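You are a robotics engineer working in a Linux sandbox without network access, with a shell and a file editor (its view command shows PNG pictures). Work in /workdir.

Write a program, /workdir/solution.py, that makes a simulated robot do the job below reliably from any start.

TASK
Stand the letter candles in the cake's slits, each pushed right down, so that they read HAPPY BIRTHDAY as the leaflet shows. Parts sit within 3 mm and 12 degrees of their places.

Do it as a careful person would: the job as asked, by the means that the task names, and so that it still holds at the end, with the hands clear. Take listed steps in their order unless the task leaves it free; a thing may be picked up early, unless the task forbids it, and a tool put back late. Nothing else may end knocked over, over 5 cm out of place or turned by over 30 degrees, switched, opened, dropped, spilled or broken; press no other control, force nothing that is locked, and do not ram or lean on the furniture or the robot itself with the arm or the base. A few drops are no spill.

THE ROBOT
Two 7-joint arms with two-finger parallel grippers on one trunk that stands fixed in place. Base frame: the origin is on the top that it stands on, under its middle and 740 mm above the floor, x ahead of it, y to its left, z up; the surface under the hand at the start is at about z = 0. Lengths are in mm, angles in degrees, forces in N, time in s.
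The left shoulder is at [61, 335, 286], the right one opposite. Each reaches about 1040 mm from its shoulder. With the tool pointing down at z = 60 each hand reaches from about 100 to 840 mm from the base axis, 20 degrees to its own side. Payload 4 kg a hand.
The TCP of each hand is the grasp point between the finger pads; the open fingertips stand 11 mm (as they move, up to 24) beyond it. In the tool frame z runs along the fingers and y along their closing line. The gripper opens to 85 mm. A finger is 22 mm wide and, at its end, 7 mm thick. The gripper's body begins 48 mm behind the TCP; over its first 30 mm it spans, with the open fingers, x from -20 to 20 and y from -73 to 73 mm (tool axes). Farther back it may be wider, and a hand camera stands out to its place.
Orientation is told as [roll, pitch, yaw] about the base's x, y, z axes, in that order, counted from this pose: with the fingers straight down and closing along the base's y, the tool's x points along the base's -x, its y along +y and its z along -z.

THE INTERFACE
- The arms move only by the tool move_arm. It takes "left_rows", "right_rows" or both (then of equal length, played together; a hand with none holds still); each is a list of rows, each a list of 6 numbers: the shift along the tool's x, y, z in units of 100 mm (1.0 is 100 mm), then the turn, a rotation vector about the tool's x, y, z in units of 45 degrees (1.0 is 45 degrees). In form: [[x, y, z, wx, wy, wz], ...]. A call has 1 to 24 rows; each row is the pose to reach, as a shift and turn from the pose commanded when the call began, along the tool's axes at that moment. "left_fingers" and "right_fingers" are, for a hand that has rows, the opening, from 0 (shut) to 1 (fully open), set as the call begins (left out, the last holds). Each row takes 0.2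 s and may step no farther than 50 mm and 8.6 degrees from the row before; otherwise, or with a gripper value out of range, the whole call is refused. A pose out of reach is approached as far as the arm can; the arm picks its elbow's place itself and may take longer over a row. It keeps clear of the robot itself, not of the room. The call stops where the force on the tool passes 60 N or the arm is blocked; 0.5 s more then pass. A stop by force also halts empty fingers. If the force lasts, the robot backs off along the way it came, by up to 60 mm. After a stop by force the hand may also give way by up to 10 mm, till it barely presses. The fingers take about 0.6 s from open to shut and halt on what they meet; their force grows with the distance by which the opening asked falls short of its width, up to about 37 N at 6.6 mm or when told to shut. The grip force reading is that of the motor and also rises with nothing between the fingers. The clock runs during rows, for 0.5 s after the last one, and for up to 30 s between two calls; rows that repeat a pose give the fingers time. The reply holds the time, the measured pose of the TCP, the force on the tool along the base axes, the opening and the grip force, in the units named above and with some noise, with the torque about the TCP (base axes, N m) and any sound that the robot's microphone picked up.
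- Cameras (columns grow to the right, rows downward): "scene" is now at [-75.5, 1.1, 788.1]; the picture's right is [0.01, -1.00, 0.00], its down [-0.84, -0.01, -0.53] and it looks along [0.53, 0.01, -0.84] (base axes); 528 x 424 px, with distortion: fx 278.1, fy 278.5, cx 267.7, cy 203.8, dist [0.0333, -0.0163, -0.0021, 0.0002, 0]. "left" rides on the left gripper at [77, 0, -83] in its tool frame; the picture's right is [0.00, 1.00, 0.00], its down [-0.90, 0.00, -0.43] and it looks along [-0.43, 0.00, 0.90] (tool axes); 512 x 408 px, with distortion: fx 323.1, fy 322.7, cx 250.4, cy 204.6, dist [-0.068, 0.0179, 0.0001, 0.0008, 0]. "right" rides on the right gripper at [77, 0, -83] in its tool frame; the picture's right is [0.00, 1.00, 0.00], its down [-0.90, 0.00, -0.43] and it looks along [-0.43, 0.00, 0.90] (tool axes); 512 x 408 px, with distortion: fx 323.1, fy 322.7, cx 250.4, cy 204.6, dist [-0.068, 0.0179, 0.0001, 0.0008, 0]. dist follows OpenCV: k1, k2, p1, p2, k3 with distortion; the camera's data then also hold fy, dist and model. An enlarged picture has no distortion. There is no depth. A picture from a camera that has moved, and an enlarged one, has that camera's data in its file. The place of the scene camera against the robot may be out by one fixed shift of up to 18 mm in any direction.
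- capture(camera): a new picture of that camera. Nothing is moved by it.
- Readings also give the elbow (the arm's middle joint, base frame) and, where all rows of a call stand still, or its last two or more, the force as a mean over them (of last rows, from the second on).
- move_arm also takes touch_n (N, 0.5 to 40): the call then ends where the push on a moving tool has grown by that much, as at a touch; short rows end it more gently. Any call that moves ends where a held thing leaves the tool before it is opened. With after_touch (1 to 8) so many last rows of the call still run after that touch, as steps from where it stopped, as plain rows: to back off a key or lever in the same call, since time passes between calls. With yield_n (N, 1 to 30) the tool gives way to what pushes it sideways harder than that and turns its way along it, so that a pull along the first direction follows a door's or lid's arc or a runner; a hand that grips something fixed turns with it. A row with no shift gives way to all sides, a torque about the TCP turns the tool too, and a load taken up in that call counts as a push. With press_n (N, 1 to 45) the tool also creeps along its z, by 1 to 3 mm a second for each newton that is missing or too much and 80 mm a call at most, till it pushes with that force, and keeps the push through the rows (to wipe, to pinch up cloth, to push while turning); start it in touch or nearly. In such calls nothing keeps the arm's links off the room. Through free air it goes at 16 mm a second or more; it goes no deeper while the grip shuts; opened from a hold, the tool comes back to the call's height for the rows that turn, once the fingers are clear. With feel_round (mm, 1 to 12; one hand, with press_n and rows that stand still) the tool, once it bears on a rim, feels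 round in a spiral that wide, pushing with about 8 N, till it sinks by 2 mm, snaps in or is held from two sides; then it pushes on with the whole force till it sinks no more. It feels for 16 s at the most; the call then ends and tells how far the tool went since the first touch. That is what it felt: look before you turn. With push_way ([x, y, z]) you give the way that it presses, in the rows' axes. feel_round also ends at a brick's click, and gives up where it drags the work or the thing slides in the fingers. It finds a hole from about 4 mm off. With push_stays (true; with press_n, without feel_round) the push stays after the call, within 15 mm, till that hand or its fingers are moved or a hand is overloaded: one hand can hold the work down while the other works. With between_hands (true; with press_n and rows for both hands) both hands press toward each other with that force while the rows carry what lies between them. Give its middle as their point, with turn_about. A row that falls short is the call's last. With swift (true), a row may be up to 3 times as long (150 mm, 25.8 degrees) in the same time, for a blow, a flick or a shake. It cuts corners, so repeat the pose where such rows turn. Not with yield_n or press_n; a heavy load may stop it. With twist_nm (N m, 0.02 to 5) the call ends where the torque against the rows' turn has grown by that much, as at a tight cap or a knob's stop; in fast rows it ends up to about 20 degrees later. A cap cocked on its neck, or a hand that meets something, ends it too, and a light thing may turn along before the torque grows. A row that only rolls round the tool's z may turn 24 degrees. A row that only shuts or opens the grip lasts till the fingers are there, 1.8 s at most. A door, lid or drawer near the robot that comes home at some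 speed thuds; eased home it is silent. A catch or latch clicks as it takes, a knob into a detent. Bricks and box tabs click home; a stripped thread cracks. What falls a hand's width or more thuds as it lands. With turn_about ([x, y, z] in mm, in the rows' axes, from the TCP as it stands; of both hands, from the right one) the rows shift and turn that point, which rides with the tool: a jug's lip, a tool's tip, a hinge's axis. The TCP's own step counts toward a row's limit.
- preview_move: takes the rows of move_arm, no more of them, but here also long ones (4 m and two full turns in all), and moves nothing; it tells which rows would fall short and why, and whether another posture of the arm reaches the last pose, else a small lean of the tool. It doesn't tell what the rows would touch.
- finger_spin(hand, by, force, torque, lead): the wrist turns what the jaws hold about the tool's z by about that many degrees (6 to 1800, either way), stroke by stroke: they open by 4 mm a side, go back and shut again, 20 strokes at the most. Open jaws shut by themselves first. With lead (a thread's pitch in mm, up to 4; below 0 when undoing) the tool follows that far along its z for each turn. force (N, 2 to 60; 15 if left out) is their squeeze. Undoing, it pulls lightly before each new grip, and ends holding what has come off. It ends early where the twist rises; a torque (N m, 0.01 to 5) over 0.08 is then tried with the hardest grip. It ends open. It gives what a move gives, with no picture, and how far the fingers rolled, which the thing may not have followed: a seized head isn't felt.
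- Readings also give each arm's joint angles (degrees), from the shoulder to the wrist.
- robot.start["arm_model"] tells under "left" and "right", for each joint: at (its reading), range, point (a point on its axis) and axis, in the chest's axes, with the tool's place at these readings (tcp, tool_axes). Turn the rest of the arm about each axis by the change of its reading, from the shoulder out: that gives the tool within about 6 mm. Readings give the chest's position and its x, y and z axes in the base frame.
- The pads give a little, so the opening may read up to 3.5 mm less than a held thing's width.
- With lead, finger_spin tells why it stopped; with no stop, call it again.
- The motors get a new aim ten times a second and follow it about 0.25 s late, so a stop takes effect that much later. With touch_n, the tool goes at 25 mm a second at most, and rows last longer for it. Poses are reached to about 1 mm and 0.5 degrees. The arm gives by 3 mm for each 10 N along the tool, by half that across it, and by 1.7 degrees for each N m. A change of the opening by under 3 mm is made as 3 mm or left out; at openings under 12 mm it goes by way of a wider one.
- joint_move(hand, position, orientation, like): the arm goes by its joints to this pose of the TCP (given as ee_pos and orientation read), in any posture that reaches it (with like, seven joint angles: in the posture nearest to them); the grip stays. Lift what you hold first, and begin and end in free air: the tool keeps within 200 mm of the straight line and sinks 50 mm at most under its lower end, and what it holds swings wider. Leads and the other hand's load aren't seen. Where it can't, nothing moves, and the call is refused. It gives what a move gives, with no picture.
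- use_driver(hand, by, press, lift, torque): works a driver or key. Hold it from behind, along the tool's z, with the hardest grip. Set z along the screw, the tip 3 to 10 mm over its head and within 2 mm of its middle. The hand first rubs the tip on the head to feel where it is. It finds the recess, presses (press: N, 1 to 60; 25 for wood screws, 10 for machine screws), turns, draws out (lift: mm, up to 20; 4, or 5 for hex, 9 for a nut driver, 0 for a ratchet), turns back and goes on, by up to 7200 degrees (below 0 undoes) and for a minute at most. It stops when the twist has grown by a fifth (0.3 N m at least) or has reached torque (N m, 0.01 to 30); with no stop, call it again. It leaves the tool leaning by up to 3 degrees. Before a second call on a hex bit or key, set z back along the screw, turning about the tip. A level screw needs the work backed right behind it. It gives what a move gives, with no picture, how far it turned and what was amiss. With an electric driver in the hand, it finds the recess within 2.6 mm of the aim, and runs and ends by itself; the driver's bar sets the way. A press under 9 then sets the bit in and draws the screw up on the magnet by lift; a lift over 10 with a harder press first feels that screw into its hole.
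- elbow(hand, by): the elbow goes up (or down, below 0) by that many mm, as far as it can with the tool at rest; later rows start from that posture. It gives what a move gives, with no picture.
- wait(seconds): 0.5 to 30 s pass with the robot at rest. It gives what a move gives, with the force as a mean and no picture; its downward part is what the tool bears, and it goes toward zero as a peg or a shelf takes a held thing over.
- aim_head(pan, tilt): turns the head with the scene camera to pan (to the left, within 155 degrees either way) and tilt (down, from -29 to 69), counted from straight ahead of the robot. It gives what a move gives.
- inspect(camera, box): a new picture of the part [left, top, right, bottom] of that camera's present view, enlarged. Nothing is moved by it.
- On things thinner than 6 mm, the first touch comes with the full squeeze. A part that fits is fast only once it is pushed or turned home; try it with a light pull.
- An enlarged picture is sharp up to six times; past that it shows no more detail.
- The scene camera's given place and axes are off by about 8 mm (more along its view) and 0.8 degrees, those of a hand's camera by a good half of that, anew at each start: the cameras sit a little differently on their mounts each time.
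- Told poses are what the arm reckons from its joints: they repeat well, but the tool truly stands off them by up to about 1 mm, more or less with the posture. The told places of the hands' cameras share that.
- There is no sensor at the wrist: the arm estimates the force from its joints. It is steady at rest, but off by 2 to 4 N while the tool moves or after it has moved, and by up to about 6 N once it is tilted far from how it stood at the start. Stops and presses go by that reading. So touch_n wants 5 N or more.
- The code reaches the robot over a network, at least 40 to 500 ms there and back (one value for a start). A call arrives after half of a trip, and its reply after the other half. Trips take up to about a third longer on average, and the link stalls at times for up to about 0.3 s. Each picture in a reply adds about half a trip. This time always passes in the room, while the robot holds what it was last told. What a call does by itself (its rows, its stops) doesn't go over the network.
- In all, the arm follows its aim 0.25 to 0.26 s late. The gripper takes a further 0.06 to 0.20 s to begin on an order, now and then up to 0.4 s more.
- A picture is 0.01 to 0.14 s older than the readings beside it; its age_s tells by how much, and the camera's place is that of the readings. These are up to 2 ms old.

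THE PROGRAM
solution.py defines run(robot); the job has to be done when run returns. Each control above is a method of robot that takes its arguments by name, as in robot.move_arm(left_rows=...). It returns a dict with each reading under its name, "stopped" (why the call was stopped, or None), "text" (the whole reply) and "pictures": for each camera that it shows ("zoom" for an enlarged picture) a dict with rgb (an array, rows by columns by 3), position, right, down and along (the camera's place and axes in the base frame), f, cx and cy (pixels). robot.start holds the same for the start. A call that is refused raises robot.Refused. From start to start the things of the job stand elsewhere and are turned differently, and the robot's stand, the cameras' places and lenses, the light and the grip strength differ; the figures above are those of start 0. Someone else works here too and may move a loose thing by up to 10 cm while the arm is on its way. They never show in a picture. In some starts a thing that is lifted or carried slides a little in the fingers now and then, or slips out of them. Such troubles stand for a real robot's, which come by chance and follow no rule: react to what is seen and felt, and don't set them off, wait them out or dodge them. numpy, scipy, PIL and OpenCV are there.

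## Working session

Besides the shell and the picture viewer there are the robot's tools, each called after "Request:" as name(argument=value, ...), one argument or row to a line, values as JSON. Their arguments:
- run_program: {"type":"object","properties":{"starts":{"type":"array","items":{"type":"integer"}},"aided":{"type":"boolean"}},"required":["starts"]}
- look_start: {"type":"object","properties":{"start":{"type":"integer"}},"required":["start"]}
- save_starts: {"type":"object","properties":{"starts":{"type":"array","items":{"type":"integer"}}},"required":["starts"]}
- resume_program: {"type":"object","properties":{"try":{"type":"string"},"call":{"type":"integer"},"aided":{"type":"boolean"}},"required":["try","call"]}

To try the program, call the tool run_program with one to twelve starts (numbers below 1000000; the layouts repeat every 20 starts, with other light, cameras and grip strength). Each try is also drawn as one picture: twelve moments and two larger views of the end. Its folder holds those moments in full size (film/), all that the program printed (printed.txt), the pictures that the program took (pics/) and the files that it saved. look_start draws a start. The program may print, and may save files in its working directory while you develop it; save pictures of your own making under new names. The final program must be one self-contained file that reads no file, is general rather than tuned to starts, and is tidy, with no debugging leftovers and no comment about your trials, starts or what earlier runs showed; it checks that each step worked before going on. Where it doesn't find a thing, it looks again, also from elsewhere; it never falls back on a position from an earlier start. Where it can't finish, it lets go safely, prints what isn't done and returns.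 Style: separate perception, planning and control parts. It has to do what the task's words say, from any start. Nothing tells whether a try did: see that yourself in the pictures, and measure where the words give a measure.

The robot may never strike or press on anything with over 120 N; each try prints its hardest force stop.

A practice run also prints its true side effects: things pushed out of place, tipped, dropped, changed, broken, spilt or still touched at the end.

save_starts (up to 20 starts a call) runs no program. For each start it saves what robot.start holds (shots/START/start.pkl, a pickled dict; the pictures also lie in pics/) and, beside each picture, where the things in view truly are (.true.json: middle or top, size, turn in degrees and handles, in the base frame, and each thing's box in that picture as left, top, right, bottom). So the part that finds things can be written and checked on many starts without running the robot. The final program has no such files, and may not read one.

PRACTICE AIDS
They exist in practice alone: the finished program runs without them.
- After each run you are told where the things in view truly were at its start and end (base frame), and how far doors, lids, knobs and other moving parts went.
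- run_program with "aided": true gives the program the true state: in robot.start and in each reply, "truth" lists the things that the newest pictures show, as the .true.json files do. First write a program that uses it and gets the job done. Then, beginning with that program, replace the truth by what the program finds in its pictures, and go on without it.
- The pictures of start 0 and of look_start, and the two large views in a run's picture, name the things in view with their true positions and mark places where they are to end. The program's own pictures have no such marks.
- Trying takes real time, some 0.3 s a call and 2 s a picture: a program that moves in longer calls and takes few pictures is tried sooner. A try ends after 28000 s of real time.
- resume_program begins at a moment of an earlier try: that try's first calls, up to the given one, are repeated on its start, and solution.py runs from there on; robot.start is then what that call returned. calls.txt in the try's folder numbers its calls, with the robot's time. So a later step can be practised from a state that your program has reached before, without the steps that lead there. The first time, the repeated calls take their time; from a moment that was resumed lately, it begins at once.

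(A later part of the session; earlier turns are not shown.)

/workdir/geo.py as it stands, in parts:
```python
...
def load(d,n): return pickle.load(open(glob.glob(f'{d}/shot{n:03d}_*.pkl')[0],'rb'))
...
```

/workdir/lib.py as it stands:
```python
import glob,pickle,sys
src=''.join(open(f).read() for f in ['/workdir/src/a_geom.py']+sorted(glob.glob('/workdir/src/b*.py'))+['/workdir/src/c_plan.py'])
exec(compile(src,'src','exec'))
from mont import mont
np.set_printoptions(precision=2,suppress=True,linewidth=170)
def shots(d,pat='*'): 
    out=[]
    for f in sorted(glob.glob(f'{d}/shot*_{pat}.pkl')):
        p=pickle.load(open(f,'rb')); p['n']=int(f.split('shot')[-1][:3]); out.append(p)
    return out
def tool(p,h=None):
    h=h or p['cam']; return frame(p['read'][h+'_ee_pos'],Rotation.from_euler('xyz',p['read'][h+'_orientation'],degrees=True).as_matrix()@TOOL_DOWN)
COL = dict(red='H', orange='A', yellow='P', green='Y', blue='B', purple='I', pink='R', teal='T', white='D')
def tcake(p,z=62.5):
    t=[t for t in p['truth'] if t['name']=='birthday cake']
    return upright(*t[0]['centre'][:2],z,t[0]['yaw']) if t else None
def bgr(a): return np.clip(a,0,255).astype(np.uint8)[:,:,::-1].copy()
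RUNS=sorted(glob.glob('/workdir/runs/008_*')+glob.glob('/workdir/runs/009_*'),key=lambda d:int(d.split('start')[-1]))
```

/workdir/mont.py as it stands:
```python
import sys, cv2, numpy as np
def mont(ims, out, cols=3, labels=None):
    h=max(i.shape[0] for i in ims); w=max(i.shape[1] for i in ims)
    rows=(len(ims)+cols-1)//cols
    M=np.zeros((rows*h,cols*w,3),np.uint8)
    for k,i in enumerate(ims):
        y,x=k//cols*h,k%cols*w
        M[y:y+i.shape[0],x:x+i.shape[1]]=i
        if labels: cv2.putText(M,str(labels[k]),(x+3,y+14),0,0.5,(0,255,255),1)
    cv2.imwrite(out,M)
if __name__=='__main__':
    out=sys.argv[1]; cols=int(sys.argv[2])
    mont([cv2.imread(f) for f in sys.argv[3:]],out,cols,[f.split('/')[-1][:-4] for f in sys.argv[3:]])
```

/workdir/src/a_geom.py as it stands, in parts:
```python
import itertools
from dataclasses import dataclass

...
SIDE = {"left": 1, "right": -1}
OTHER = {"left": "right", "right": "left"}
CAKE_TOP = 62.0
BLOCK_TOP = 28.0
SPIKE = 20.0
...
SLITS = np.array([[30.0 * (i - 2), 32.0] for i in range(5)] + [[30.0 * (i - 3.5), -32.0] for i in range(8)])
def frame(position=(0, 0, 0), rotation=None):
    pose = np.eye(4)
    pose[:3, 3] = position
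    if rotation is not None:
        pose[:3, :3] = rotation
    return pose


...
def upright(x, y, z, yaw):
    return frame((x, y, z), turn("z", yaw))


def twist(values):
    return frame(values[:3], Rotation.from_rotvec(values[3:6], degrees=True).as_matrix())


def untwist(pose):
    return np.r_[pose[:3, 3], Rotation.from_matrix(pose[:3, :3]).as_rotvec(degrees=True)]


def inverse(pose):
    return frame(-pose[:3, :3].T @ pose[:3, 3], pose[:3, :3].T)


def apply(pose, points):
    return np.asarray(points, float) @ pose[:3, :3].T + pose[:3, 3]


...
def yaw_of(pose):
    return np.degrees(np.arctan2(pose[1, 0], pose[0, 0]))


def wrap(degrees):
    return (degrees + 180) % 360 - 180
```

View /workdir/my/a.png

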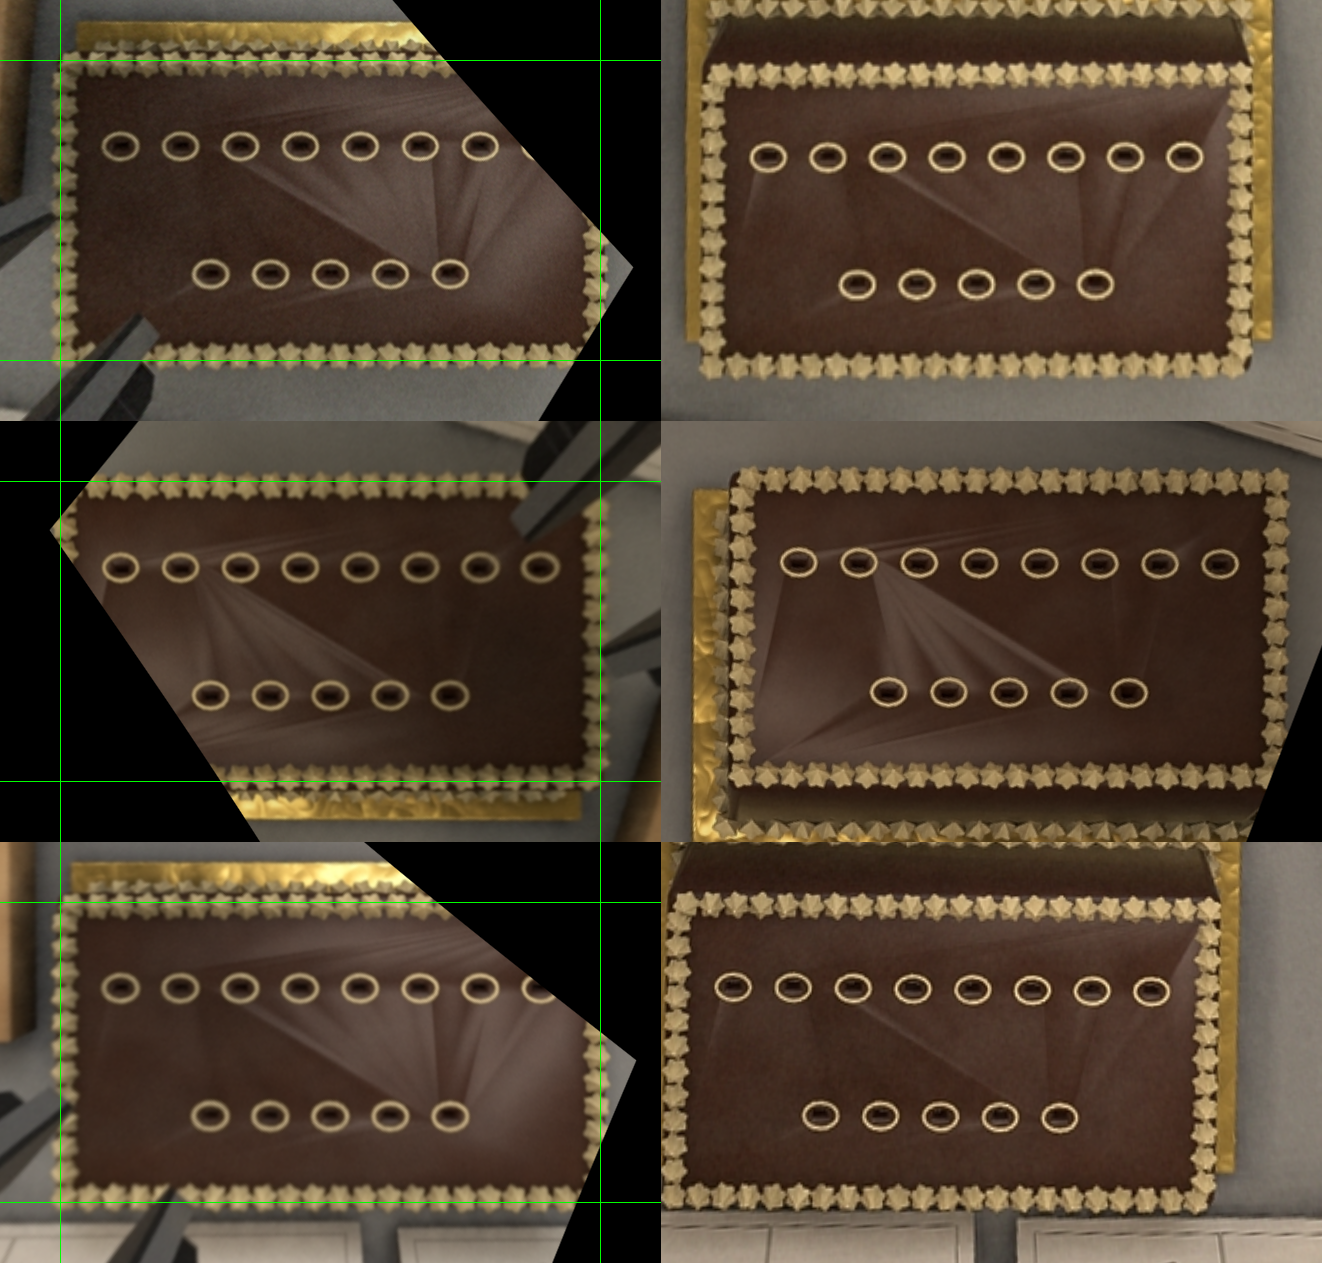

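```bash
cd /workdir; python3 - <<'E'
from lib import *
for p in shots(RUNS[0],'zoom*')+shots(RUNS[0],'[AB]H')[:2]: print(p['tag'],p['along'],p['f'],p['cx'],p['cy'],p['rgb'].shape,p['box'])
E
cat > src/b1_view.py <<'E'


# ---------------------------------------------------------------- perception: cameras

class View:
    """A picture with its camera model. `mount` corrects the told pose, in the axes `carrier`."""

    def __init__(self, picture, carrier=np.eye(3), mount=np.eye(4), gain=np.ones(3)):
        u, _, v = np.linalg.svd(np.c_[picture["right"], picture["down"], picture["along"]])
        self.anchor = frame(picture["position"], carrier)
        self.told = frame(picture["position"], u @ v)
        self.pose = self.mounted(mount)
        self.rgb = np.asarray(picture["rgb"], np.float32) * np.float32(gain)
        self.focal = np.array([picture["f"], picture.get("fy", picture["f"])])
        self.centre = np.array([picture["cx"], picture["cy"]])
        self.dist = np.array(picture.get("dist", np.zeros(5)), float)
        self.size = np.array(self.rgb.shape[1::-1])

    def mounted(self, mount):
        return self.anchor @ mount @ inverse(self.anchor) @ self.told

    def project(self, points):
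        local = (np.asarray(points, float) - self.pose[:3, 3]) @ self.pose[:3, :3]
        depth = np.maximum(local[..., 2], 1.0)
        x, y = local[..., 0] / depth, local[..., 1] / depth
        k1, k2, p1, p2, _ = self.dist
        r = np.minimum(x * x + y * y, 2.5)
        g = 1 + r * (k1 + k2 * r)
        u = x * g + 2 * p1 * x * y + p2 * (r + 2 * x * x)
        v = y * g + p1 * (r + 2 * y * y) + 2 * p2 * x * y
        return np.stack([u, v], -1) * self.focal + self.centre

    def locate(self, pixel, height):
        """The point at that height which the pixel shows."""
        flat = cv2.undistortPoints(np.array([[(pixel - self.centre) / self.focal]]), np.eye(3), self.dist)
        ray = self.pose[:3, :3] @ np.r_[flat.ravel(), 1]
        return self.pose[:3, 3] + ray * (height - self.pose[2, 3]) / ray[2]

    def sees(self, points, margin=2):
        pixels = self.project(points)
        return np.all((pixels >= margin) & (pixels <= self.size - 1 - margin), -1)

    def sample(self, image, points, outside=0.0):
        return cv2.remap(image, self.project(points).astype(np.float32), None, cv2.INTER_LINEAR, borderValue=outside)

    def box(self, centre, radius):
        """The part of the picture that holds a ball of that radius."""
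        corners = self.project(centre + radius * np.r_[self.pose[:3, :2].T, -self.pose[:3, :2].T])
        low = np.clip(corners.min(0), 0, self.size - 24)
        return np.r_[low, np.clip(corners.max(0), low + 24, self.size)].astype(int).tolist()


def plane_grid(plane, width, height, step):
    x, y = (step * np.arange(-round(side / 2 / step), round(side / 2 / step) + 1) for side in (width, height))
    x, y = np.meshgrid(x, y)
    return apply(plane, np.stack([x, y, 0 * x], -1))
E
cat > src/b2_cake.py <<'E'


# ---------------------------------------------------------------- perception: the cake

def ring_distance(flat):
    """Distance from a piped ring's centre line, for points told from the middle of its slit."""
    radius = np.linalg.norm(flat / RING, axis=-1) + 1e-9
    return (radius - 1) * radius / (np.linalg.norm(flat / RING ** 2, axis=-1) + 1e-9)


@functools.cache
def cake_template(step):
    """The cake's top from above: a cream border and a cream ring round each slit."""
    flat = plane_grid(np.eye(4), *CAKE_SIZE, step)[..., :2]
    border = np.any(np.abs(flat) > CAKE_SIZE / 2 - 10, -1)
    blur = 0.7 + 0.5 * step
    rings = np.exp(-(np.abs(ring_distance(flat[..., None, :] - SLITS)).min(-1) / blur) ** 2) * 1.2 / blur
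    return np.float32(border + rings)


def match_cake(view, guesses, span, step):
    """Slides each guess by up to `span`; gives the best likeness and its cake pose."""
    green = cv2.GaussianBlur(view.rgb[..., 1], (0, 0), 0.7)
    results = []
    for guess in guesses:
        top = view.sample(green, plane_grid(guess, *(CAKE_SIZE + 2 * span), step), float(np.median(green)))
        likeness = cv2.matchTemplate(top, cake_template(step), cv2.TM_CCOEFF_NORMED)
        _, best, _, place = cv2.minMaxLoc(likeness)
        shift = (np.array(place) - (np.array(likeness.shape[::-1]) - 1) / 2) * step
        results.append((best, guess @ frame((*shift, 0))))
    return max(results, key=lambda result: result[0])


def ring_points(view, cake, reach):
    """Camera rays to the cream rings, searched within `reach` of where they should be, and their slits."""
    angles = np.linspace(0, 2 * np.pi, RING_SAMPLES, endpoint=False)
    unit = np.c_[np.cos(angles), np.sin(angles)]
    normal = unit / RING / np.linalg.norm(unit / RING, axis=1)[:, None]
    step, flank = 0.25, 7
    offsets = np.arange(-reach - step * flank, reach + step * flank + 1e-6, step)
    flat = SLITS[:, None, None] + (unit * RING)[None, :, None] + normal[None, :, None] * offsets[:, None]
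    points = apply(cake, np.pad(flat.reshape(-1, len(offsets), 2), ((0, 0), (0, 0), (0, 1))))
    colour = cv2.GaussianBlur(view.sample(view.rgb, points), (5, 1), 1.0)
    green = colour[..., 1]
    ridge = green[:, flank:-flank] - np.maximum(green[:, :-2 * flank], green[:, 2 * flank:])
    rows, peak, height = np.arange(len(green)), ridge.argmax(1) + flank, ridge.max(1)
    r, g, b = colour[rows, peak].T + 1
    good = (height > np.maximum(0.2 * g, 10)) & (r > 0.9 * g) & (r < 1.6 * g) & (b > 0.4 * g) & (b < g)
    good &= view.sees(points[:, 0]) & view.sees(points[:, -1])
    near = peak[:, None] + np.arange(-flank, flank + 1)
    weight = np.clip(green[rows[:, None], near] - (g - 1 - 0.6 * height)[:, None], 0, None) + 1e-6
    found = np.einsum("ij,ijk->ik", weight / weight.sum(1)[:, None], points[rows[:, None], near])
    return apply(inverse(view.pose), found[good]), rows[good] // RING_SAMPLES


def ring_errors(camera, cake, rays, slits):
    local = inverse(cake) @ camera
    rays = rays @ local[:3, :3].T
    return ring_distance((local[:3, 3] - rays * (local[2, 3] / rays[:, 2:]))[:, :2] - SLITS[slits])


def refine_cake(view, cake, free_height=False):
    """Fits the cake's pose to its rings; gives it with the number of ring points that agree."""
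    for reach in (3.0, 2.0, 1.0):
        rays, slits = ring_points(view, cake, reach)
        if len(rays) < 12:
            return cake, 0

        def errors(p):
            prior = [p[2] * (0.05 if free_height else 100), p[3] * 0.5]
            return np.r_[ring_errors(view.pose, cake @ upright(*p), rays, slits), prior]
        fit = least_squares(errors, np.zeros(4), loss="cauchy", f_scale=0.3 * reach)
        cake = cake @ upright(*fit.x)
    return cake, int(np.sum(np.abs(fit.fun[:-2]) < 0.4))


def find_cake(view, guess, span, turns):
    """The cake's pose as an uncalibrated camera sees it, searched round a guess, either way round."""
    _, cake = match_cake(view, [guess @ upright(0, 0, 0, angle) for angle in turns], span, 2.0)
    fits = []
    for way in (0, 180):
        guesses = [cake @ upright(0, 0, 0, way + angle) for angle in range(-3, 4)]
        fits.append(refine_cake(view, match_cake(view, guesses, 6, 1.0)[1], free_height=True))
    return max(fits, key=lambda fit: fit[1])


def calibrate(views, seen, cake, spread, cake_known):
    """The mount that makes all views agree on one cake; gives it, that cake and the worst view's misfit."""
    rings = [ring_points(view, pose, 1.5) for view, pose in zip(views, seen)]
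    priors = np.r_[np.full(3, 0.5 / spread), np.full(3, 0.5 / 0.7), np.full(3, 100.0 * cake_known)]

    def misfits(p):
        moved = cake @ upright(p[6], p[7], 0, p[8])
        return [ring_errors(view.mounted(twist(p)), moved, *ring) for view, ring in zip(views, rings)]

    def offsets(p):
        moved = cake @ upright(p[6], p[7], 0, p[8])
        corners = np.c_[SLITS[[0, 4, 5, 12]], np.zeros(4)]
        return np.r_[np.ravel([apply(view.mounted(twist(p)) @ inverse(view.pose) @ pose, corners) - apply(moved, corners)
                               for view, pose in zip(views, seen)]), p * priors]
    start = least_squares(offsets, np.zeros(9)).x
    p = least_squares(lambda p: np.r_[np.concatenate(misfits(p)), p * priors], start, loss="soft_l1", f_scale=0.3).x
    return twist(p), cake @ upright(p[6], p[7], 0, p[8]), max(np.median(np.abs(misfit)) for misfit in misfits(p))
E
python3 - <<'E'
s=open('/workdir/src/a_geom.py').read()
s=s.replace("import itertools\n","import functools\nimport itertools\n").replace("CAKE_TOP = 62.0\n","CAKE_TOP = 62.5\nCAKE_SIZE = np.array([274.0, 156.0])\nRING = np.array([8.35, 6.4])\nRING_SAMPLES = 24\n")
open('/workdir/src/a_geom.py','w').write(s)
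E
cat > t5.py <<'E'
from lib import *
import time
CAL={}
def carrier(p): return np.eye(3) if p['cam']=='scene' else tool(p)[:3,:3]
for d in RUNS:
    t0=time.time()
    p=shots(d,'zoomfull')[0]; T=tcake(p); v=View(p)
    s,c=match_cake(v,[upright(330,0,CAKE_TOP,a) for a in range(0,180,5)],360,4.0)
    z=View(shots(d,'cake')[0]); c2,n=find_cake(z,c,30,range(-6,7,3))
    out=f"{d[-7:]} coarse {s:.2f} {np.round(c[:2,3]-T[:2,3])} fine n={n} {np.round(c2[:3,3]-T[:3,3])} {wrap(yaw_of(c2)-yaw_of(T)):.1f}"
    guess=upright(*z.locate(z.project(c2[:3,3]),CAKE_TOP),yaw_of(c2))
    cal={}
    for h in SIDE:
        V=[View(p,carrier(p)) for p in shots(d,'cal') if p['cam']==h]
        F=[find_cake(v,guess,50,(0,)) for v in V]
        M,c,e=calibrate(V,[f[0] for f in F],guess,5,False); cal[h]=M
        out+=f"\n    {h} {[f[1] for f in F]} {untwist(M)} {np.round(c[:2,3]-T[:2,3],1)} {wrap(yaw_of(c)-yaw_of(T)):.1f} e={e:.2f}"
    M,_,e=calibrate([z],[c2],c,14,True); cal['scene']=M
    print(out,'\n    scene',untwist(M),round(e,2),round(time.time()-t0,1),'s'); CAL[d]=cal
pickle.dump(CAL,open('my/CAL.pkl','wb'))
E
python3 t5.py
```

```text
zoomfull [ 0.52 -0.09 -0.85] 251.4 267.7 203.8 (424, 528, 3) None
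zoom [ 0.52 -0.09 -0.85] 784.4 694.5 80.0 (425, 528, 3) [51, 178, 205, 315]
zoom [ 0.52 -0.09 -0.85] 857.2 290.1 135.2 (425, 528, 3) [189, 164, 331, 289]
zoom [ 0.52 -0.09 -0.85] 857.4 -72.5 196.2 (425, 528, 3) [289, 151, 446, 266]
AH [ 0.03  0.43 -0.9 ] 323.1 250.4 204.6 (408, 512, 3) None
BH [ 0.02  0.43 -0.9 ] 1025.1 257.4 238.9 (410, 512, 3) [170, 130, 330, 258]
_start2 coarse 0.80 [10.  5.] fine n=312 [ 9.  5. -6.] -0.1
    left [288, 303, 305, 291] [ 1.92 -3.39  2.91 -0.38  0.15  0.34] [-0.2 -0.7] -0.0 e=0.09
    right [312, 312, 278, 312] [ 7.56  0.22 -7.    0.    0.09  0.09] [-0.3 -0.1] -0.1 e=0.05 
    scene [-6.29  0.2   7.86 -0.32  0.27 -0.18] 0.04 1.1 s
_start3 coarse 0.80 [ 8. 11.] fine n=312 [2. 7. 3.] 0.6
    left [312, 299, 283, 279] [-0.26  0.49  6.59  0.22 -0.19 -0.06] [-0.5 -0.7] 0.3 e=0.06
    right [312, 278, 265, 312] [-1.86  1.5   2.07  0.1   0.07 -0.05] [-0.9 -1. ] 0.2 e=0.06 
    scene [  4.17 -11.87   1.7    0.42   0.63  -0.27] 0.04 1.0 s
_start4 coarse 0.81 [ 5. 26.] fine n=308 [ 2. 24. -3.] 1.0
    left [299, 307, 312, 312] [0.62 1.38 2.66 0.05 0.22 0.  ] [-0.  -1.1] 0.3 e=0.09
    right [285, 309, 267, 300] [-8.54 -1.46  4.88 -0.21  0.21  0.09] [-0.2 -0.4] 0.2 e=0.08 
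    scene [-4.85 -4.12  1.07 -0.77 -0.2  -1.19] 0.03 1.0 s
_start5 coarse 0.81 [-2. 22.] fine n=292 [-8. 20. 11.] -0.6
    left [312, 270, 275, 312] [ 3.17  0.46 -5.98 -0.21 -0.49 -0.02] [0.2 0.6] 0.1 e=0.08
    right [312, 283, 280, 277] [-3.56  3.94  1.01  0.14 -0.4   0.34] [0.2 1. ] -0.0 e=0.07 
    scene [ 8.47 -6.73 -9.42 -1.03  0.03  0.12] 0.04 1.0 s
_start6 coarse 0.70 [-4. 12.] fine n=312 [  3.  11. -21.] 0.1
    left [294, 301, 297, 303] [-1.27  3.74  1.55  0.01  0.56 -0.52] [-0.1 -0.1] 0.3 e=0.05
    right [299, 312, 275, 306] [ 2.02  0.81 -1.5   0.42 -0.31  0.13] [0.5 0.7] 0.1 e=0.06 
    scene [-7.64 -1.95 17.29 -0.47 -0.39 -0.24] 0.04 1.0 s
_start7 coarse 0.77 [-16.   2.] fine n=312 [-18.   1.  -5.] 0.9
    left [298, 305, 302, 310] [ 1.15  0.58  0.42  0.02  0.35 -0.37] [-0.1  0.5] 0.1 e=0.11
    right [293, 310, 271, 312] [-0.24  0.49 -2.63 -0.19 -0.23 -0.2 ] [-0.3  0.6] 0.0 e=0.07 
    scene [16.75 -3.72  4.05  0.63 -0.12 -0.62] 0.03 1.0 s
start28 coarse 0.71 [ 7. -3.] fine n=312 [  9.  -7. -14.] 0.7
    left [312, 268, 260, 312] [-1.67 -1.57  5.42 -0.08 -0.46  0.03] [-0.2  0.4] 0.2 e=0.06
    right [267, 311, 279, 297] [-3.83  0.91 -1.02  0.43 -0.5  -0.3 ] [0.6 0.9] 0.2 e=0.07 
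    scene [-7.52  4.04 15.68  0.46  0.06 -0.29] 0.04 1.0 s
start29 coarse 0.81 [ 4. 12.] fine n=312 [-1.  8.  5.] 0.4
    left [296, 304, 310, 296] [ 3.18 -4.62 -7.62 -0.84 -0.17 -0.05] [-0.1 -1.2] 0.4 e=0.09
    right [295, 312, 279, 299] [ 1.89  6.17  2.54  0.34 -0.33 -0.23] [-0.4  0. ] 0.5 e=0.05 
    scene [ 2.89 -5.69 -3.95 -0.17  0.15 -0.05] 0.03 1.0 s
start30 coarse 0.74 [ 7. 14.] fine n=312 [ 3. 13.  0.] -1.1
    left [306, 286, 304, 312] [-2.12  0.72 -1.23 -0.05  0.2  -0.51] [-0.3 -0.3] -0.2 e=0.07
    right [280, 312, 281, 281] [-5.74 -2.37  3.27 -0.07  0.13  0.32] [-1.3  0.2] -0.3 e=0.07 
    scene [  3.24 -14.4    3.4   -0.22   0.67   0.76] 0.04 1.0 s
start31 coarse 0.80 [ 4. 16.] fine n=312 [-1. 15.  5.] 0.3
    left [288, 306, 312, 306] [-1.72  4.73  2.01  0.08 -0.06  0.19] [-0.6 -1.3] 0.2 e=0.05
    right [297, 308, 261, 312] [ 0.95  0.77 -0.71 -0.54 -0.36  0.39] [-0.2 -0.3] -0.1 e=0.10 
    scene [-1.58 -9.93 -8.37 -0.17 -0.28 -0.42] 0.03 0.9 s
start32 coarse 0.77 [14. 20.] fine n=292 [ 2. 18. 10.] -0.6
    left [291, 310, 310, 286] [ 7.04  1.87 -6.75  0.18 -0.2   0.61] [-0.9 -0.8] 0.1 e=0.07
    right [308, 306, 262, 312] [ 0.34  2.   -7.94 -0.63 -0.05  0.26] [ 1.  -0.8] 0.1 e=0.07 
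    scene [ 1.26 -5.23 -7.42 -1.16  0.24  0.11] 0.03 0.9 s
start33 coarse 0.79 [ 6. -1.] fine n=312 [ 6. -3. -7.] 0.5
    left [301, 307, 312, 308] [ 4.09 -1.33 -4.78 -0.09 -0.14  0.29] [-0.3 -0.7] -0.0 e=0.08
    right [295, 311, 286, 292] [-0.    2.51 -7.98  0.42  0.15 -0.31] [-0.3 -0.4] 0.2 e=0.10 
    scene [-2.91 -3.77  8.94  0.54  0.26 -0.  ] 0.04 0.9 s
start34 coarse 0.73 [15.  3.] fine n=312 [ 20.  -0. -21.] -0.2
    left [277, 312, 288, 285] [-6.72  3.04  2.88 -0.19 -0.24  0.18] [-0.2 -0.5] -0.1 e=0.07
    right [302, 290, 297, 306] [ 2.76 -2.1  -2.01 -0.31 -0.51  0.06] [0.1 0.4] 0.1 e=0.06 
    scene [-23.62  -0.71  17.63  -0.14  -0.27   0.39] 0.03 0.9 s
start36 coarse 0.74 [1. 2.] fine n=312 [  3.   3. -11.] -0.9
    left [288, 236, 237, 240] [20.77 -1.6  14.36 -0.27 -0.97 -0.9 ] [14.8 -1.2] 180.0 e=106.39
    right [296, 312, 275, 311] [-0.52  0.48  0.51 -0.06  0.06  0.18] [-1.   0.6] -0.1 e=0.06 
    scene [-0.34 -1.69 14.41 -0.36  0.35  0.5 ] 0.03 1.0 s
```

```bash
cd /workdir; python3 - <<'E'
s=open('/workdir/src/b1_view.py').read()
s=s.replace('''    """A picture with its camera model. `mount` corrects the told pose, in the axes `carrier`."""

    def __init__(self, picture, carrier=np.eye(3), mount=np.eye(4), gain=np.ones(3)):''','''    """A picture with its camera model; `mount` corrects the camera's told pose, `gain` its colour cast."""

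    def __init__(self, picture, mount=np.eye(4), gain=np.ones(3)):''').replace('''        self.anchor = frame(picture["position"], carrier)
''','').replace("self.mounted(mount)\n        self.rgb","self.told @ mount\n        self.rgb").replace('''    def mounted(self, mount):
        return self.anchor @ mount @ inverse(self.anchor) @ self.told

''','')
open('/workdir/src/b1_view.py','w').write(s)
s=open('/workdir/src/b2_cake.py').read()
s=s.replace("view.mounted(twist(p))","view.told @ twist(p)")
open('/workdir/src/b2_cake.py','w').write(s)
from lib import *
d=RUNS[-1]; ims=[]
for p in shots(d,'cal')[:4]:
    v=View(p); T=tcake(p)
    s,c=match_cake(v,[T@upright(0,0,0,-.9)],50,2.0); print(s,c[:2,3]-T[:2,3]); ims.append(bgr(v.sample(v.rgb,plane_grid(c,330,210,1))))
    for way in (0,180):
        s2,c2=match_cake(v,[c@upright(0,0,0,way+a) for a in range(-3,4)],6,1.0); print('  ',way,s2,c2[:2,3]-T[:2,3],refine_cake(v,c2,True)[1])
mont(ims,'my/a.png',4)
E
```

```text
0.5228987336158752 [2.13 3.93]
   0 0.5092881917953491 [3.1  1.92] 288
   180 0.5097275972366333 [3.19 7.92] 240
0.37116342782974243 [0.33 9.99]
   0 0.3589305579662323 [-0.67 10.06] 11
   180 0.36376702785491943 [ 1.43 11.94] 236
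0.4280658960342407 [ 6.39 11.79]
   0 0.4199143350124359 [4.23 9.97] 25
   180 0.4089720845222473 [ 4.4  11.97] 237
0.46127885580062866 [-0.33 -9.99]
   0 0.45309728384017944 [-1.33 -9.  ] 12
   180 0.4531323313713074 [ -1.33 -10.  ] 240
```

View /workdir/my/a.png

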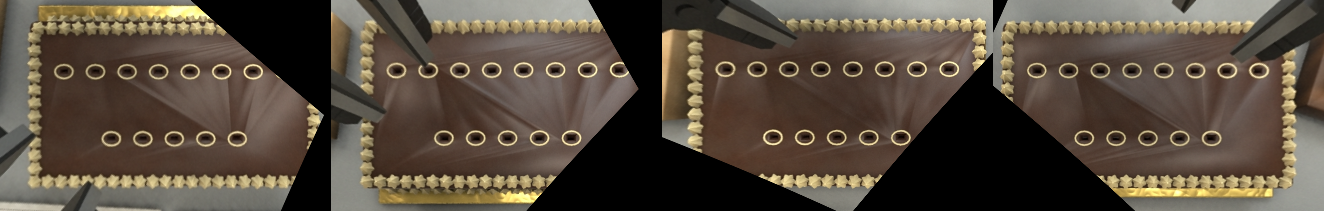

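```bash
cd /workdir; python3 - <<'E'
s=open('/workdir/src/b2_cake.py').read()
a=s.index("def match_cake"); b=s.index("def ring_points")
s=s[:a]+'''def match_cake(view, guesses, span, step):
    """Slides each guess by up to `span`; gives the best likeness and its cake pose."""
    green = cv2.GaussianBlur(view.rgb[..., 1], (0, 0), 0.7)
    kernel = np.ones((2 * round(8 / step) + 1,) * 2, np.uint8)
    results = []
    for guess in guesses:
        top = view.sample(green, plane_grid(guess, *(CAKE_SIZE + 2 * span), step))
        cream = cv2.morphologyEx(top, cv2.MORPH_TOPHAT, kernel) + np.float32(1e-3) * top
        likeness = cv2.matchTemplate(cream, cake_template(step), cv2.TM_CCOEFF_NORMED)
        _, best, _, place = cv2.minMaxLoc(likeness)
        shift = (np.array(place) - (np.array(likeness.shape[::-1]) - 1) / 2) * step
        results.append((best, guess @ frame((*shift, 0))))
    return max(results, key=lambda result: result[0])


'''+s[b:]
a=s.index("def find_cake"); b=s.index("def calibrate")
s=s[:a]+'''def find_cake(view, guess, span, turns, doubt):
    """The cake as seen by a camera whose height is off by up to `doubt`; also the count of ring points."""
    def variants(pose, angles, heights):
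        pixel = view.project(pose[:3, 3])
        return [upright(*view.locate(pixel, pose[2, 3] + height), yaw_of(pose) + angle)
                for angle in angles for height in heights]
    _, cake = match_cake(view, variants(guess, turns, np.linspace(-doubt, doubt, 7)), span, 2.0)
    ways = (0, 180) if np.ptp(turns) > 90 else (0,)
    angles = [way + angle for way in ways for angle in range(-2, 3)]
    _, cake = match_cake(view, variants(cake, angles, np.linspace(-doubt, doubt, 3) / 6), 4, 1.0)
    return refine_cake(view, cake, free_height=True)


'''+s[b:]
open('/workdir/src/b2_cake.py','w').write(s)
s=open('/workdir/src/b1_view.py').read()
s=s.replace("def sample(self, image, points, outside=0.0)","def sample(self, image, points)").replace(", borderValue=outside","")
open('/workdir/src/b1_view.py','w').write(s)
s=open('/workdir/t5.py').read()
s=s.replace("View(p,carrier(p))","View(p)").replace("find_cake(z,c,30,range(-6,7,3))","find_cake(z,c,30,(-4,0,4,176,180,184),36)").replace("find_cake(v,guess,50,(0,))","find_cake(v,guess,50,(0,),21)")
s+='''
for d in RUNS:
    p=shots(d,'end')[0]; T=tcake(p); z=View(p,CAL[d]['scene']); t0=time.time()
    c2,n=find_cake(z,T@upright(10,5,0,182),30,(-4,0,4,176,180,184),36)
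    print(d[-7:],f"end n={n} {np.round(c2[:3,3]-T[:3,3],1)} {wrap(yaw_of(c2)-yaw_of(T)):.1f}",end=' ')
    for tag in 'DE':
        r=[]
        for p in shots(d,tag+'?'):
            T=tcake(p); 
            if T is None: continue
            v=View(p,CAL[d][p['cam']]); c,n=refine_cake(v,T); s,c3=match_cake(v,[T],100,2.0); r.append((n,np.linalg.norm(c[:2,3]-T[:2,3]),s,np.linalg.norm(c3[:2,3]-T[:2,3])))
        r=np.array(r); print('|',tag,'min n',int(r[:,0].min()),'max err',r[:,1].max().round(1),'ncc',r[:,2].min().round(2),'alias',int((r[:,3]>4).sum()),end=' ')
    print()
'''
open('/workdir/t5.py','w').write(s)
E
python3 t5.py | grep -v "^    scene" | cut -c1-150
```

```text
_start2 coarse 0.59 [10.  5.] fine n=312 [ 9.  5. -6.] -0.1
    left [288, 303, 305, 291] [-3.38 -2.99  1.79  0.15  0.2   0.47] [-0.3 -0.7] -0.0 e=0.09
    right [312, 312, 278, 312] [ 0.24 -3.78 -9.57  0.1  -0.04  0.08] [-0.3 -0.1] -0.1 e=0.05 
_start3 coarse 0.63 [7. 7.] fine n=312 [2. 7. 3.] 0.6
    left [312, 299, 283, 279] [ 0.49 -2.62  6.06 -0.19 -0.18 -0.15] [-0.5 -0.7] 0.3 e=0.06
    right [312, 278, 265, 312] [ 1.5   0.79  2.67  0.07 -0.07 -0.09] [-0.9 -1. ] 0.2 e=0.06 
_start4 coarse 0.58 [ 5. 26.] fine n=308 [ 2. 24. -3.] 1.0
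    left [299, 307, 312, 312] [ 1.38 -1.7   2.14  0.22 -0.05 -0.02] [-0.  -1.1] 0.3 e=0.09
    right [285, 309, 267, 300] [-1.49  5.59  8.09  0.21  0.16  0.17] [-0.2 -0.4] 0.2 e=0.08 
_start5 coarse 0.62 [-2. 22.] fine n=292 [-8. 20. 11.] -0.6
    left [312, 270, 275, 312] [ 0.47 -0.3  -6.75 -0.49  0.19  0.08] [0.2 0.6] 0.1 e=0.08
    right [312, 283, 280, 277] [ 3.93  2.78  2.44 -0.4  -0.27  0.25] [0.2 1. ] -0.0 e=0.07 
_start6 coarse 0.47 [-4. 12.] fine n=312 [  3.  11. -21.] 0.1
    left [294, 301, 297, 303] [ 3.74  0.47  1.95  0.56  0.21 -0.48] [-0.1 -0.1] 0.3 e=0.05
    right [299, 312, 275, 306] [ 0.81 -1.18 -2.22 -0.3  -0.44 -0.06] [0.5 0.7] 0.1 e=0.06 
_start7 coarse 0.58 [-16.   2.] fine n=312 [-18.   1.  -5.] 0.9
    left [298, 305, 302, 310] [ 0.58 -1.21 -0.11  0.35  0.14 -0.34] [-0.1  0.5] 0.1 e=0.11
    right [293, 310, 271, 312] [ 0.5   1.34 -2.27 -0.23  0.26 -0.1 ] [-0.3  0.6] 0.0 e=0.07 
start28 coarse 0.51 [ 8. -2.] fine n=312 [  9.  -7. -14.] 0.7
    left [312, 268, 260, 312] [-1.56 -0.83  5.62 -0.46  0.06  0.06] [-0.2  0.4] 0.2 e=0.06
    right [267, 311, 279, 297] [ 0.92  3.88  0.72 -0.5  -0.25 -0.45] [0.6 0.9] 0.2 e=0.07 
start29 coarse 0.62 [4. 8.] fine n=312 [-1.  8.  5.] 0.4
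    left [296, 304, 309, 296] [-4.61  0.4  -8.25 -0.17  0.78  0.32] [-0.1 -1.2] 0.4 e=0.09
    right [295, 312, 279, 299] [ 6.17 -2.8   1.48 -0.33 -0.21 -0.35] [-0.3  0. ] 0.5 e=0.05 
start30 coarse 0.52 [ 7. 14.] fine n=312 [ 3. 13.  0.] -1.1
    left [306, 286, 304, 312] [ 0.72  2.44 -0.2   0.2   0.26 -0.44] [-0.3 -0.3] -0.2 e=0.07
    right [280, 312, 281, 281] [-2.34  3.76  5.44  0.13 -0.08  0.32] [-1.3  0.2] -0.3 e=0.07 
start31 coarse 0.60 [ 4. 16.] fine n=312 [-1. 15.  5.] 0.3
    left [288, 306, 312, 306] [ 4.73  0.67  2.56 -0.06 -0.15  0.13] [-0.6 -1.3] 0.2 e=0.05
    right [297, 308, 261, 312] [ 0.77 -0.56 -1.05 -0.36  0.31  0.59] [-0.2 -0.3] -0.1 e=0.10 
start32 coarse 0.54 [14. 20.] fine n=292 [ 2. 18. 10.] -0.6
    left [291, 310, 310, 286] [ 1.89 -3.45 -9.13 -0.2  -0.43  0.48] [-0.9 -0.8] 0.0 e=0.07
    right [308, 306, 262, 312] [ 2.01  3.12 -7.31 -0.05  0.46  0.51] [ 1.  -0.8] 0.1 e=0.07 
start33 coarse 0.63 [ 6. -1.] fine n=312 [ 6. -3. -7.] 0.5
    left [301, 307, 312, 308] [-1.32 -1.64 -6.07 -0.14 -0.04  0.3 ] [-0.3 -0.7] -0.1 e=0.08
    right [295, 311, 286, 292] [ 2.52  3.41 -7.2   0.15 -0.25 -0.46] [-0.3 -0.4] 0.2 e=0.10 
start34 coarse 0.55 [15.  3.] fine n=312 [ 20.  -0. -21.] -0.2
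    left [277, 312, 288, 285] [ 3.05  4.83  5.5  -0.24  0.09  0.25] [-0.2 -0.5] -0.1 e=0.07
    right [302, 290, 297, 306] [-2.1  -1.63 -3.01 -0.51  0.25  0.18] [0.1 0.4] 0.1 e=0.06 
start36 coarse 0.55 [1. 2.] fine n=312 [  3.   3. -11.] -0.9
    left [288, 296, 299, 312] [ 1.83 -3.77 12.22 -0.39  0.07 -0.61] [ 0.  -0.8] -0.3 e=0.06
    right [296, 312, 275, 311] [ 0.48  0.25  0.69  0.06 -0.02  0.19] [-1.   0.6] -0.1 e=0.06 
_start2 end n=162 [-0.5  0.3  0.1] -0.1 | D min n 101 max err 0.7 ncc 0.36 alias 0 | E min n 70 max err 0.6 ncc 0.27 alias 3 
_start3 end n=148 [-0.7 -1.   0.1] 0.0 | D min n 39 max err 1.6 ncc 0.29 alias 0 | E min n 14 max err 1.8 ncc 0.23 alias 1 
_start4 end n=159 [-0.7 -0.6  0.2] 0.0 | D min n 71 max err 1.2 ncc 0.33 alias 1 | E min n 51 max err 1.0 ncc 0.29 alias 1 
_start5 end n=150 [-0.2  0.3 -0.1] -0.1 | D min n 31 max err 1.2 ncc 0.27 alias 1 | E min n 16 max err 1.4 ncc 0.24 alias 1 
_start6 end n=153 [0.2 0.6 0.1] -0.1 | D min n 72 max err 1.1 ncc 0.37 alias 1 | E min n 50 max err 1.2 ncc 0.34 alias 2 
_start7 end n=149 [-0.5  0.2  0.1] -0.0 | D min n 73 max err 0.5 ncc 0.36 alias 1 | E min n 41 max err 0.6 ncc 0.29 alias 3 
start28 end n=142 [0.  1.3 0.3] 0.3 | D min n 73 max err 1.9 ncc 0.37 alias 1 | E min n 37 max err 1.8 ncc 0.29 alias 2 
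start29 end n=155 [-0.4  0.5  0.2] 0.3 | D min n 69 max err 1.0 ncc 0.38 alias 0 | E min n 46 max err 1.2 ncc 0.26 alias 2 
start30 end n=143 [-1.2 -0.2 -0.1] -0.1 | D min n 18 max err 2.0 ncc 0.31 alias 3 | E min n 14 max err 1.5 ncc 0.28 alias 1 
start31 end n=157 [-0.8  0.   0.2] -0.1 | D min n 94 max err 1.6 ncc 0.38 alias 0 | E min n 68 max err 1.4 ncc 0.31 alias 4 
start32 end n=157 [ 0.4 -0.6  0.1] 0.2 | D min n 95 max err 1.5 ncc 0.37 alias 1 | E min n 59 max err 1.6 ncc 0.32 alias 2 
start33 end n=151 [-0.2 -0.3 -0. ] 0.2 | D min n 34 max err 1.3 ncc 0.34 alias 1 | E min n 20 max err 1.3 ncc 0.3 alias 2 
start34 end n=134 [-0.5  0.3  0.4] 0.1 | D min n 62 max err 1.0 ncc 0.26 alias 3 | E min n 41 max err 0.9 ncc 0.22 alias 5 
start36 end n=154 [-1.1  1.1  0.1] -0.1 | D min n 43 max err 1.2 ncc 0.36 alias 0 | E min n 42 max err 1.2 ncc 0.34 alias 2 
```

```bash
cd /workdir; cat > src/a2_letters.py <<'E'


def mirrored(half):
    return half + [(-x, z) for x, z in reversed(half)]


# Outlines of the letters, then of their holes: x to the reader's right of the spike, z above the foot.
OUTLINES = {
    "H": [mirrored([(5.3, 13), (5.3, 2), (10.5, 2), (10.5, 30), (5.3, 30), (5.3, 18.2)])],
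    "A": [mirrored([(3.9, 7.8), (5.5, 2), (10.7, 2), (3.1, 30)])],
    "Y": [mirrored([(2.6, 2), (2.6, 14.8), (11.5, 28), (8.8, 30), (6.7, 30), (0, 20)])],
    "I": [mirrored([(7.5, 2), (7.5, 7), (2.6, 7), (2.6, 25), (7.5, 25), (7.5, 30)])],
    "T": [mirrored([(2.6, 2), (2.6, 25), (10.5, 25), (10.5, 30)])],
    "P": [[(-10.5, 2), (-5.3, 2), (-5.3, 11.8), (1.8, 11.8), (7.6, 14.5), (10.2, 21), (7.5, 27.5), (2, 30), (-10.5, 30)],
          [(-5.3, 17), (2, 17), (4.6, 21), (2, 25), (-5.3, 25)]],
    "B": [[(-10.5, 2), (2, 2), (8, 4.3), (10.4, 10.5), (8.2, 16.5), (7, 18), (8.3, 22.5), (6.2, 28), (0.5, 30), (-10.5, 30)]],
    "R": [[(-10.5, 2), (-5.3, 2), (-5.3, 13), (-1, 13), (5.4, 2), (11.3, 2), (4.5, 14), (7.3, 15.6), (9.6, 22), (7.3, 28),
           (1.7, 30), (-10.5, 30)]],
    "D": [[(-10.5, 2), (-3, 2), (6.4, 5.8), (10.6, 16), (6.4, 26.2), (-3, 30), (-10.5, 30)],
          [(-5.3, 7), (2.5, 10), (5, 16), (2.5, 22), (-5.3, 25)]],
}
THICKNESS = 8.0
E
cat > src/b3_candle.py <<'E'


# ---------------------------------------------------------------- perception: the candles

@functools.cache
def prism(letter):
    """Corners of a letter's two faces, and the corner numbers of its faces and of its sides."""
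    loops = OUTLINES[letter]
    flat = np.concatenate(loops)
    corners = np.concatenate([np.insert(flat, 1, y, axis=1) for y in (-THICKNESS / 2, THICKNESS / 2)])
    face = np.split(np.arange(len(flat)), np.cumsum([len(loop) for loop in loops])[:-1])
    edges = np.concatenate([np.c_[loop, np.roll(loop, 1)] for loop in face])
    return corners, [face, [loop + len(flat) for loop in face]], np.c_[edges, edges[:, ::-1] + len(flat)]


def silhouette(pixels, letter, shape):
    _, faces, sides = prism(letter)
    pixels = np.round(16 * np.clip(pixels, -4000, 4000)).astype(np.int32)
    mask = np.zeros(shape, np.uint8)
    for face in faces:
        cv2.fillPoly(mask, [pixels[loop] for loop in face], 1, shift=4)
    for side in pixels[sides]:
        cv2.fillConvexPoly(mask, side, 1, shift=4)
    return mask
E
sed -i "s#src=''.join(open(f).read() for f in \['/workdir/src/a_geom.py'\]#src=''.join(open(f).read() for f in ['/workdir/src/a_geom.py','/workdir/src/a2_letters.py']#" lib.py
cat >> lib.py <<'E'
CAL=pickle.load(open('/workdir/my/CAL.pkl','rb'))
def tcandles(p): return [(COL[t['name'].split()[0]],upright(*t['centre'][:2],t['centre'][2]-6.2,t['yaw'])) for t in p['truth'] if 'letter' in t['name'] and t.get('tilt',90)<5]
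E
cat > t6.py <<'E'
from lib import *
rows=[]
for d in RUNS:
    cream={};mat={}
    for cam in ('scene','left','right'):
        cs=[];ms=[]
        for p in shots(d,'cake')+shots(d,'cal'):
            if p['cam']!=cam: continue
            v=View(p,CAL[d][cam]); c,_=refine_cake(v,tcake(p))
            g=plane_grid(c,*CAKE_SIZE,1.0); im=v.sample(v.rgb,g); m=(cake_template(1.0)>=1)&v.sees(g)&(np.abs(apply(inverse(c),g)[...,:2])>CAKE_SIZE/2-10).any(-1)
            px=im[m]; px=px[px[:,1]>np.median(px[:,1])]; cs.append(px)
            g=plane_grid(upright(*c[:2,3],0,0),600,600,4.0); im=v.sample(v.rgb,g)[v.sees(g)]; im=im[(im.min(1)>50)&(im.min(1)>0.68*im.max(1))]; ms.append(im)
        cream[cam]=np.median(np.concatenate(cs),0); mat[cam]=np.median(np.concatenate(ms),0)
    print(d[-7:],*[f"{c[0]} cream {cream[c]/cream[c][1]} {cream[c][1]:.0f} mat {mat[c]/mat[c][1]} {mat[c][1]:.0f}|" for c in cream])
    for p in shots(d,'zoom')+shots(d,'[ABF]?')+shots(d,'end'):
        v=View(p,CAL[d][p['cam']])
        for L,pose in tcandles(p):
            if p['cam']!='scene' and (L!=p['tag'][1] or np.linalg.norm(apply(inverse(tool(p)),pose[:3,3])[1])>10): continue
            if not v.sees(apply(pose,prism(L)[0])).all(): continue
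            m=silhouette(v.project(apply(pose,prism(L)[0])),L,v.rgb.shape[:2]); k=int(np.sqrt(m.sum())/9)+1
            inner=cv2.erode(m,np.ones((2*k+1,)*2,np.uint8))>0; outer=(cv2.dilate(m,np.ones((10*k+1,)*2,np.uint8))>0)&(cv2.dilate(m,np.ones((4*k+1,)*2,np.uint8))==0)
            for name,mm in ((L,inner),('bg',outer)):
                px=v.rgb[mm]
                if len(px): 
                    for q in px[np.random.randint(len(px),size=12)]: rows.append((name,p['tag'][0],*q,*cream[p['cam']],*mat[p['cam']]))
pickle.dump(rows,open('my/col.pkl','wb'))
E
python3 t6.py; python3 -c "import matplotlib; print(matplotlib.__version__)"
```

```text
_start2 s cream [1.15 1.   0.7 ] 165 mat [1.05 1.   0.91] 120| l cream [1.13 1.   0.71] 129 mat [1.02 1.   0.93] 111| r cream [1.17 1.   0.7 ] 138 mat [1.06 1.   0.92] 120|
_start3 s cream [1.19 1.   0.67] 130 mat [1.09 1.   0.89] 88| l cream [1.18 1.   0.66] 115 mat [1.06 1.   0.87] 103| r cream [1.27 1.   0.65] 124 mat [1.13 1.   0.87] 109|
_start4 s cream [1.17 1.   0.7 ] 159 mat [1.09 1.   0.9 ] 120| l cream [1.16 1.   0.71] 131 mat [1.05 1.   0.94] 120| r cream [1.16 1.   0.7 ] 121 mat [1.04 1.   0.94] 114|
_start5 s cream [1.15 1.   0.7 ] 146 mat [1.06 1.   0.92] 91| l cream [1.21 1.   0.69] 121 mat [1.09 1.   0.91] 108| r cream [1.16 1.   0.71] 114 mat [1.03 1.   0.95] 100|
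_start6 s cream [1.21 1.   0.67] 165 mat [1.11 1.   0.88] 114| l cream [1.16 1.   0.74] 138 mat [1.05 1.   0.97] 120| r cream [1.15 1.   0.67] 131 mat [1.03 1.   0.89] 121|
_start7 s cream [1.16 1.   0.69] 135 mat [1.07 1.   0.9 ] 97| l cream [1.18 1.   0.71] 137 mat [1.06 1.   0.93] 126| r cream [1.15 1.   0.69] 107 mat [1.02 1.   0.92] 96|
start28 s cream [1.18 1.   0.69] 137 mat [1.08 1.   0.9 ] 93| l cream [1.18 1.   0.7 ] 123 mat [1.06 1.   0.92] 100| r cream [1.24 1.   0.68] 110 mat [1.11 1.   0.91] 92|
start29 s cream [1.21 1.   0.67] 156 mat [1.13 1.   0.86] 112| l cream [1.19 1.   0.69] 143 mat [1.08 1.   0.91] 130| r cream [1.15 1.   0.71] 116 mat [1.03 1.   0.94] 103|
start30 s cream [1.11 1.   0.71] 152 mat [1.01 1.   0.92] 104| l cream [1.17 1.   0.7 ] 144 mat [1.05 1.   0.93] 116| r cream [1.19 1.   0.69] 131 mat [1.07 1.   0.92] 104|
start31 s cream [1.17 1.   0.7 ] 157 mat [1.08 1.   0.91] 114| l cream [1.21 1.   0.68] 123 mat [1.09 1.   0.89] 113| r cream [1.22 1.   0.69] 120 mat [1.09 1.   0.92] 106|
start32 s cream [1.21 1.   0.68] 157 mat [1.11 1.   0.88] 111| l cream [1.22 1.   0.68] 122 mat [1.1 1.  0.9] 109| r cream [1.17 1.   0.69] 114 mat [1.04 1.   0.93] 102|
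start33 s cream [1.14 1.   0.7 ] 150 mat [1.05 1.   0.93] 101| l cream [1.17 1.   0.69] 130 mat [1.05 1.   0.92] 116| r cream [1.2  1.   0.68] 129 mat [1.07 1.   0.91] 115|
start34 s cream [1.11 1.   0.72] 151 mat [1.01 1.   0.95] 110| l cream [1.19 1.   0.69] 122 mat [1.07 1.   0.91] 101| r cream [1.22 1.   0.67] 132 mat [1.09 1.   0.89] 110|
start36 s cream [1.17 1.   0.69] 140 mat [1.08 1.   0.9 ] 90| l cream [1.11 1.   0.72] 171 mat [1.   1.   0.94] 145| r cream [1.17 1.   0.69] 131 mat [1.04 1.   0.91] 120|Traceback (most recent call last):
  File "<string>", line 1, in <module>
    import matplotlib; print(matplotlib.__version__)
    ^^^^^^^^^^^^^^^^^
ModuleNotFoundError: No module named 'matplotlib'
```

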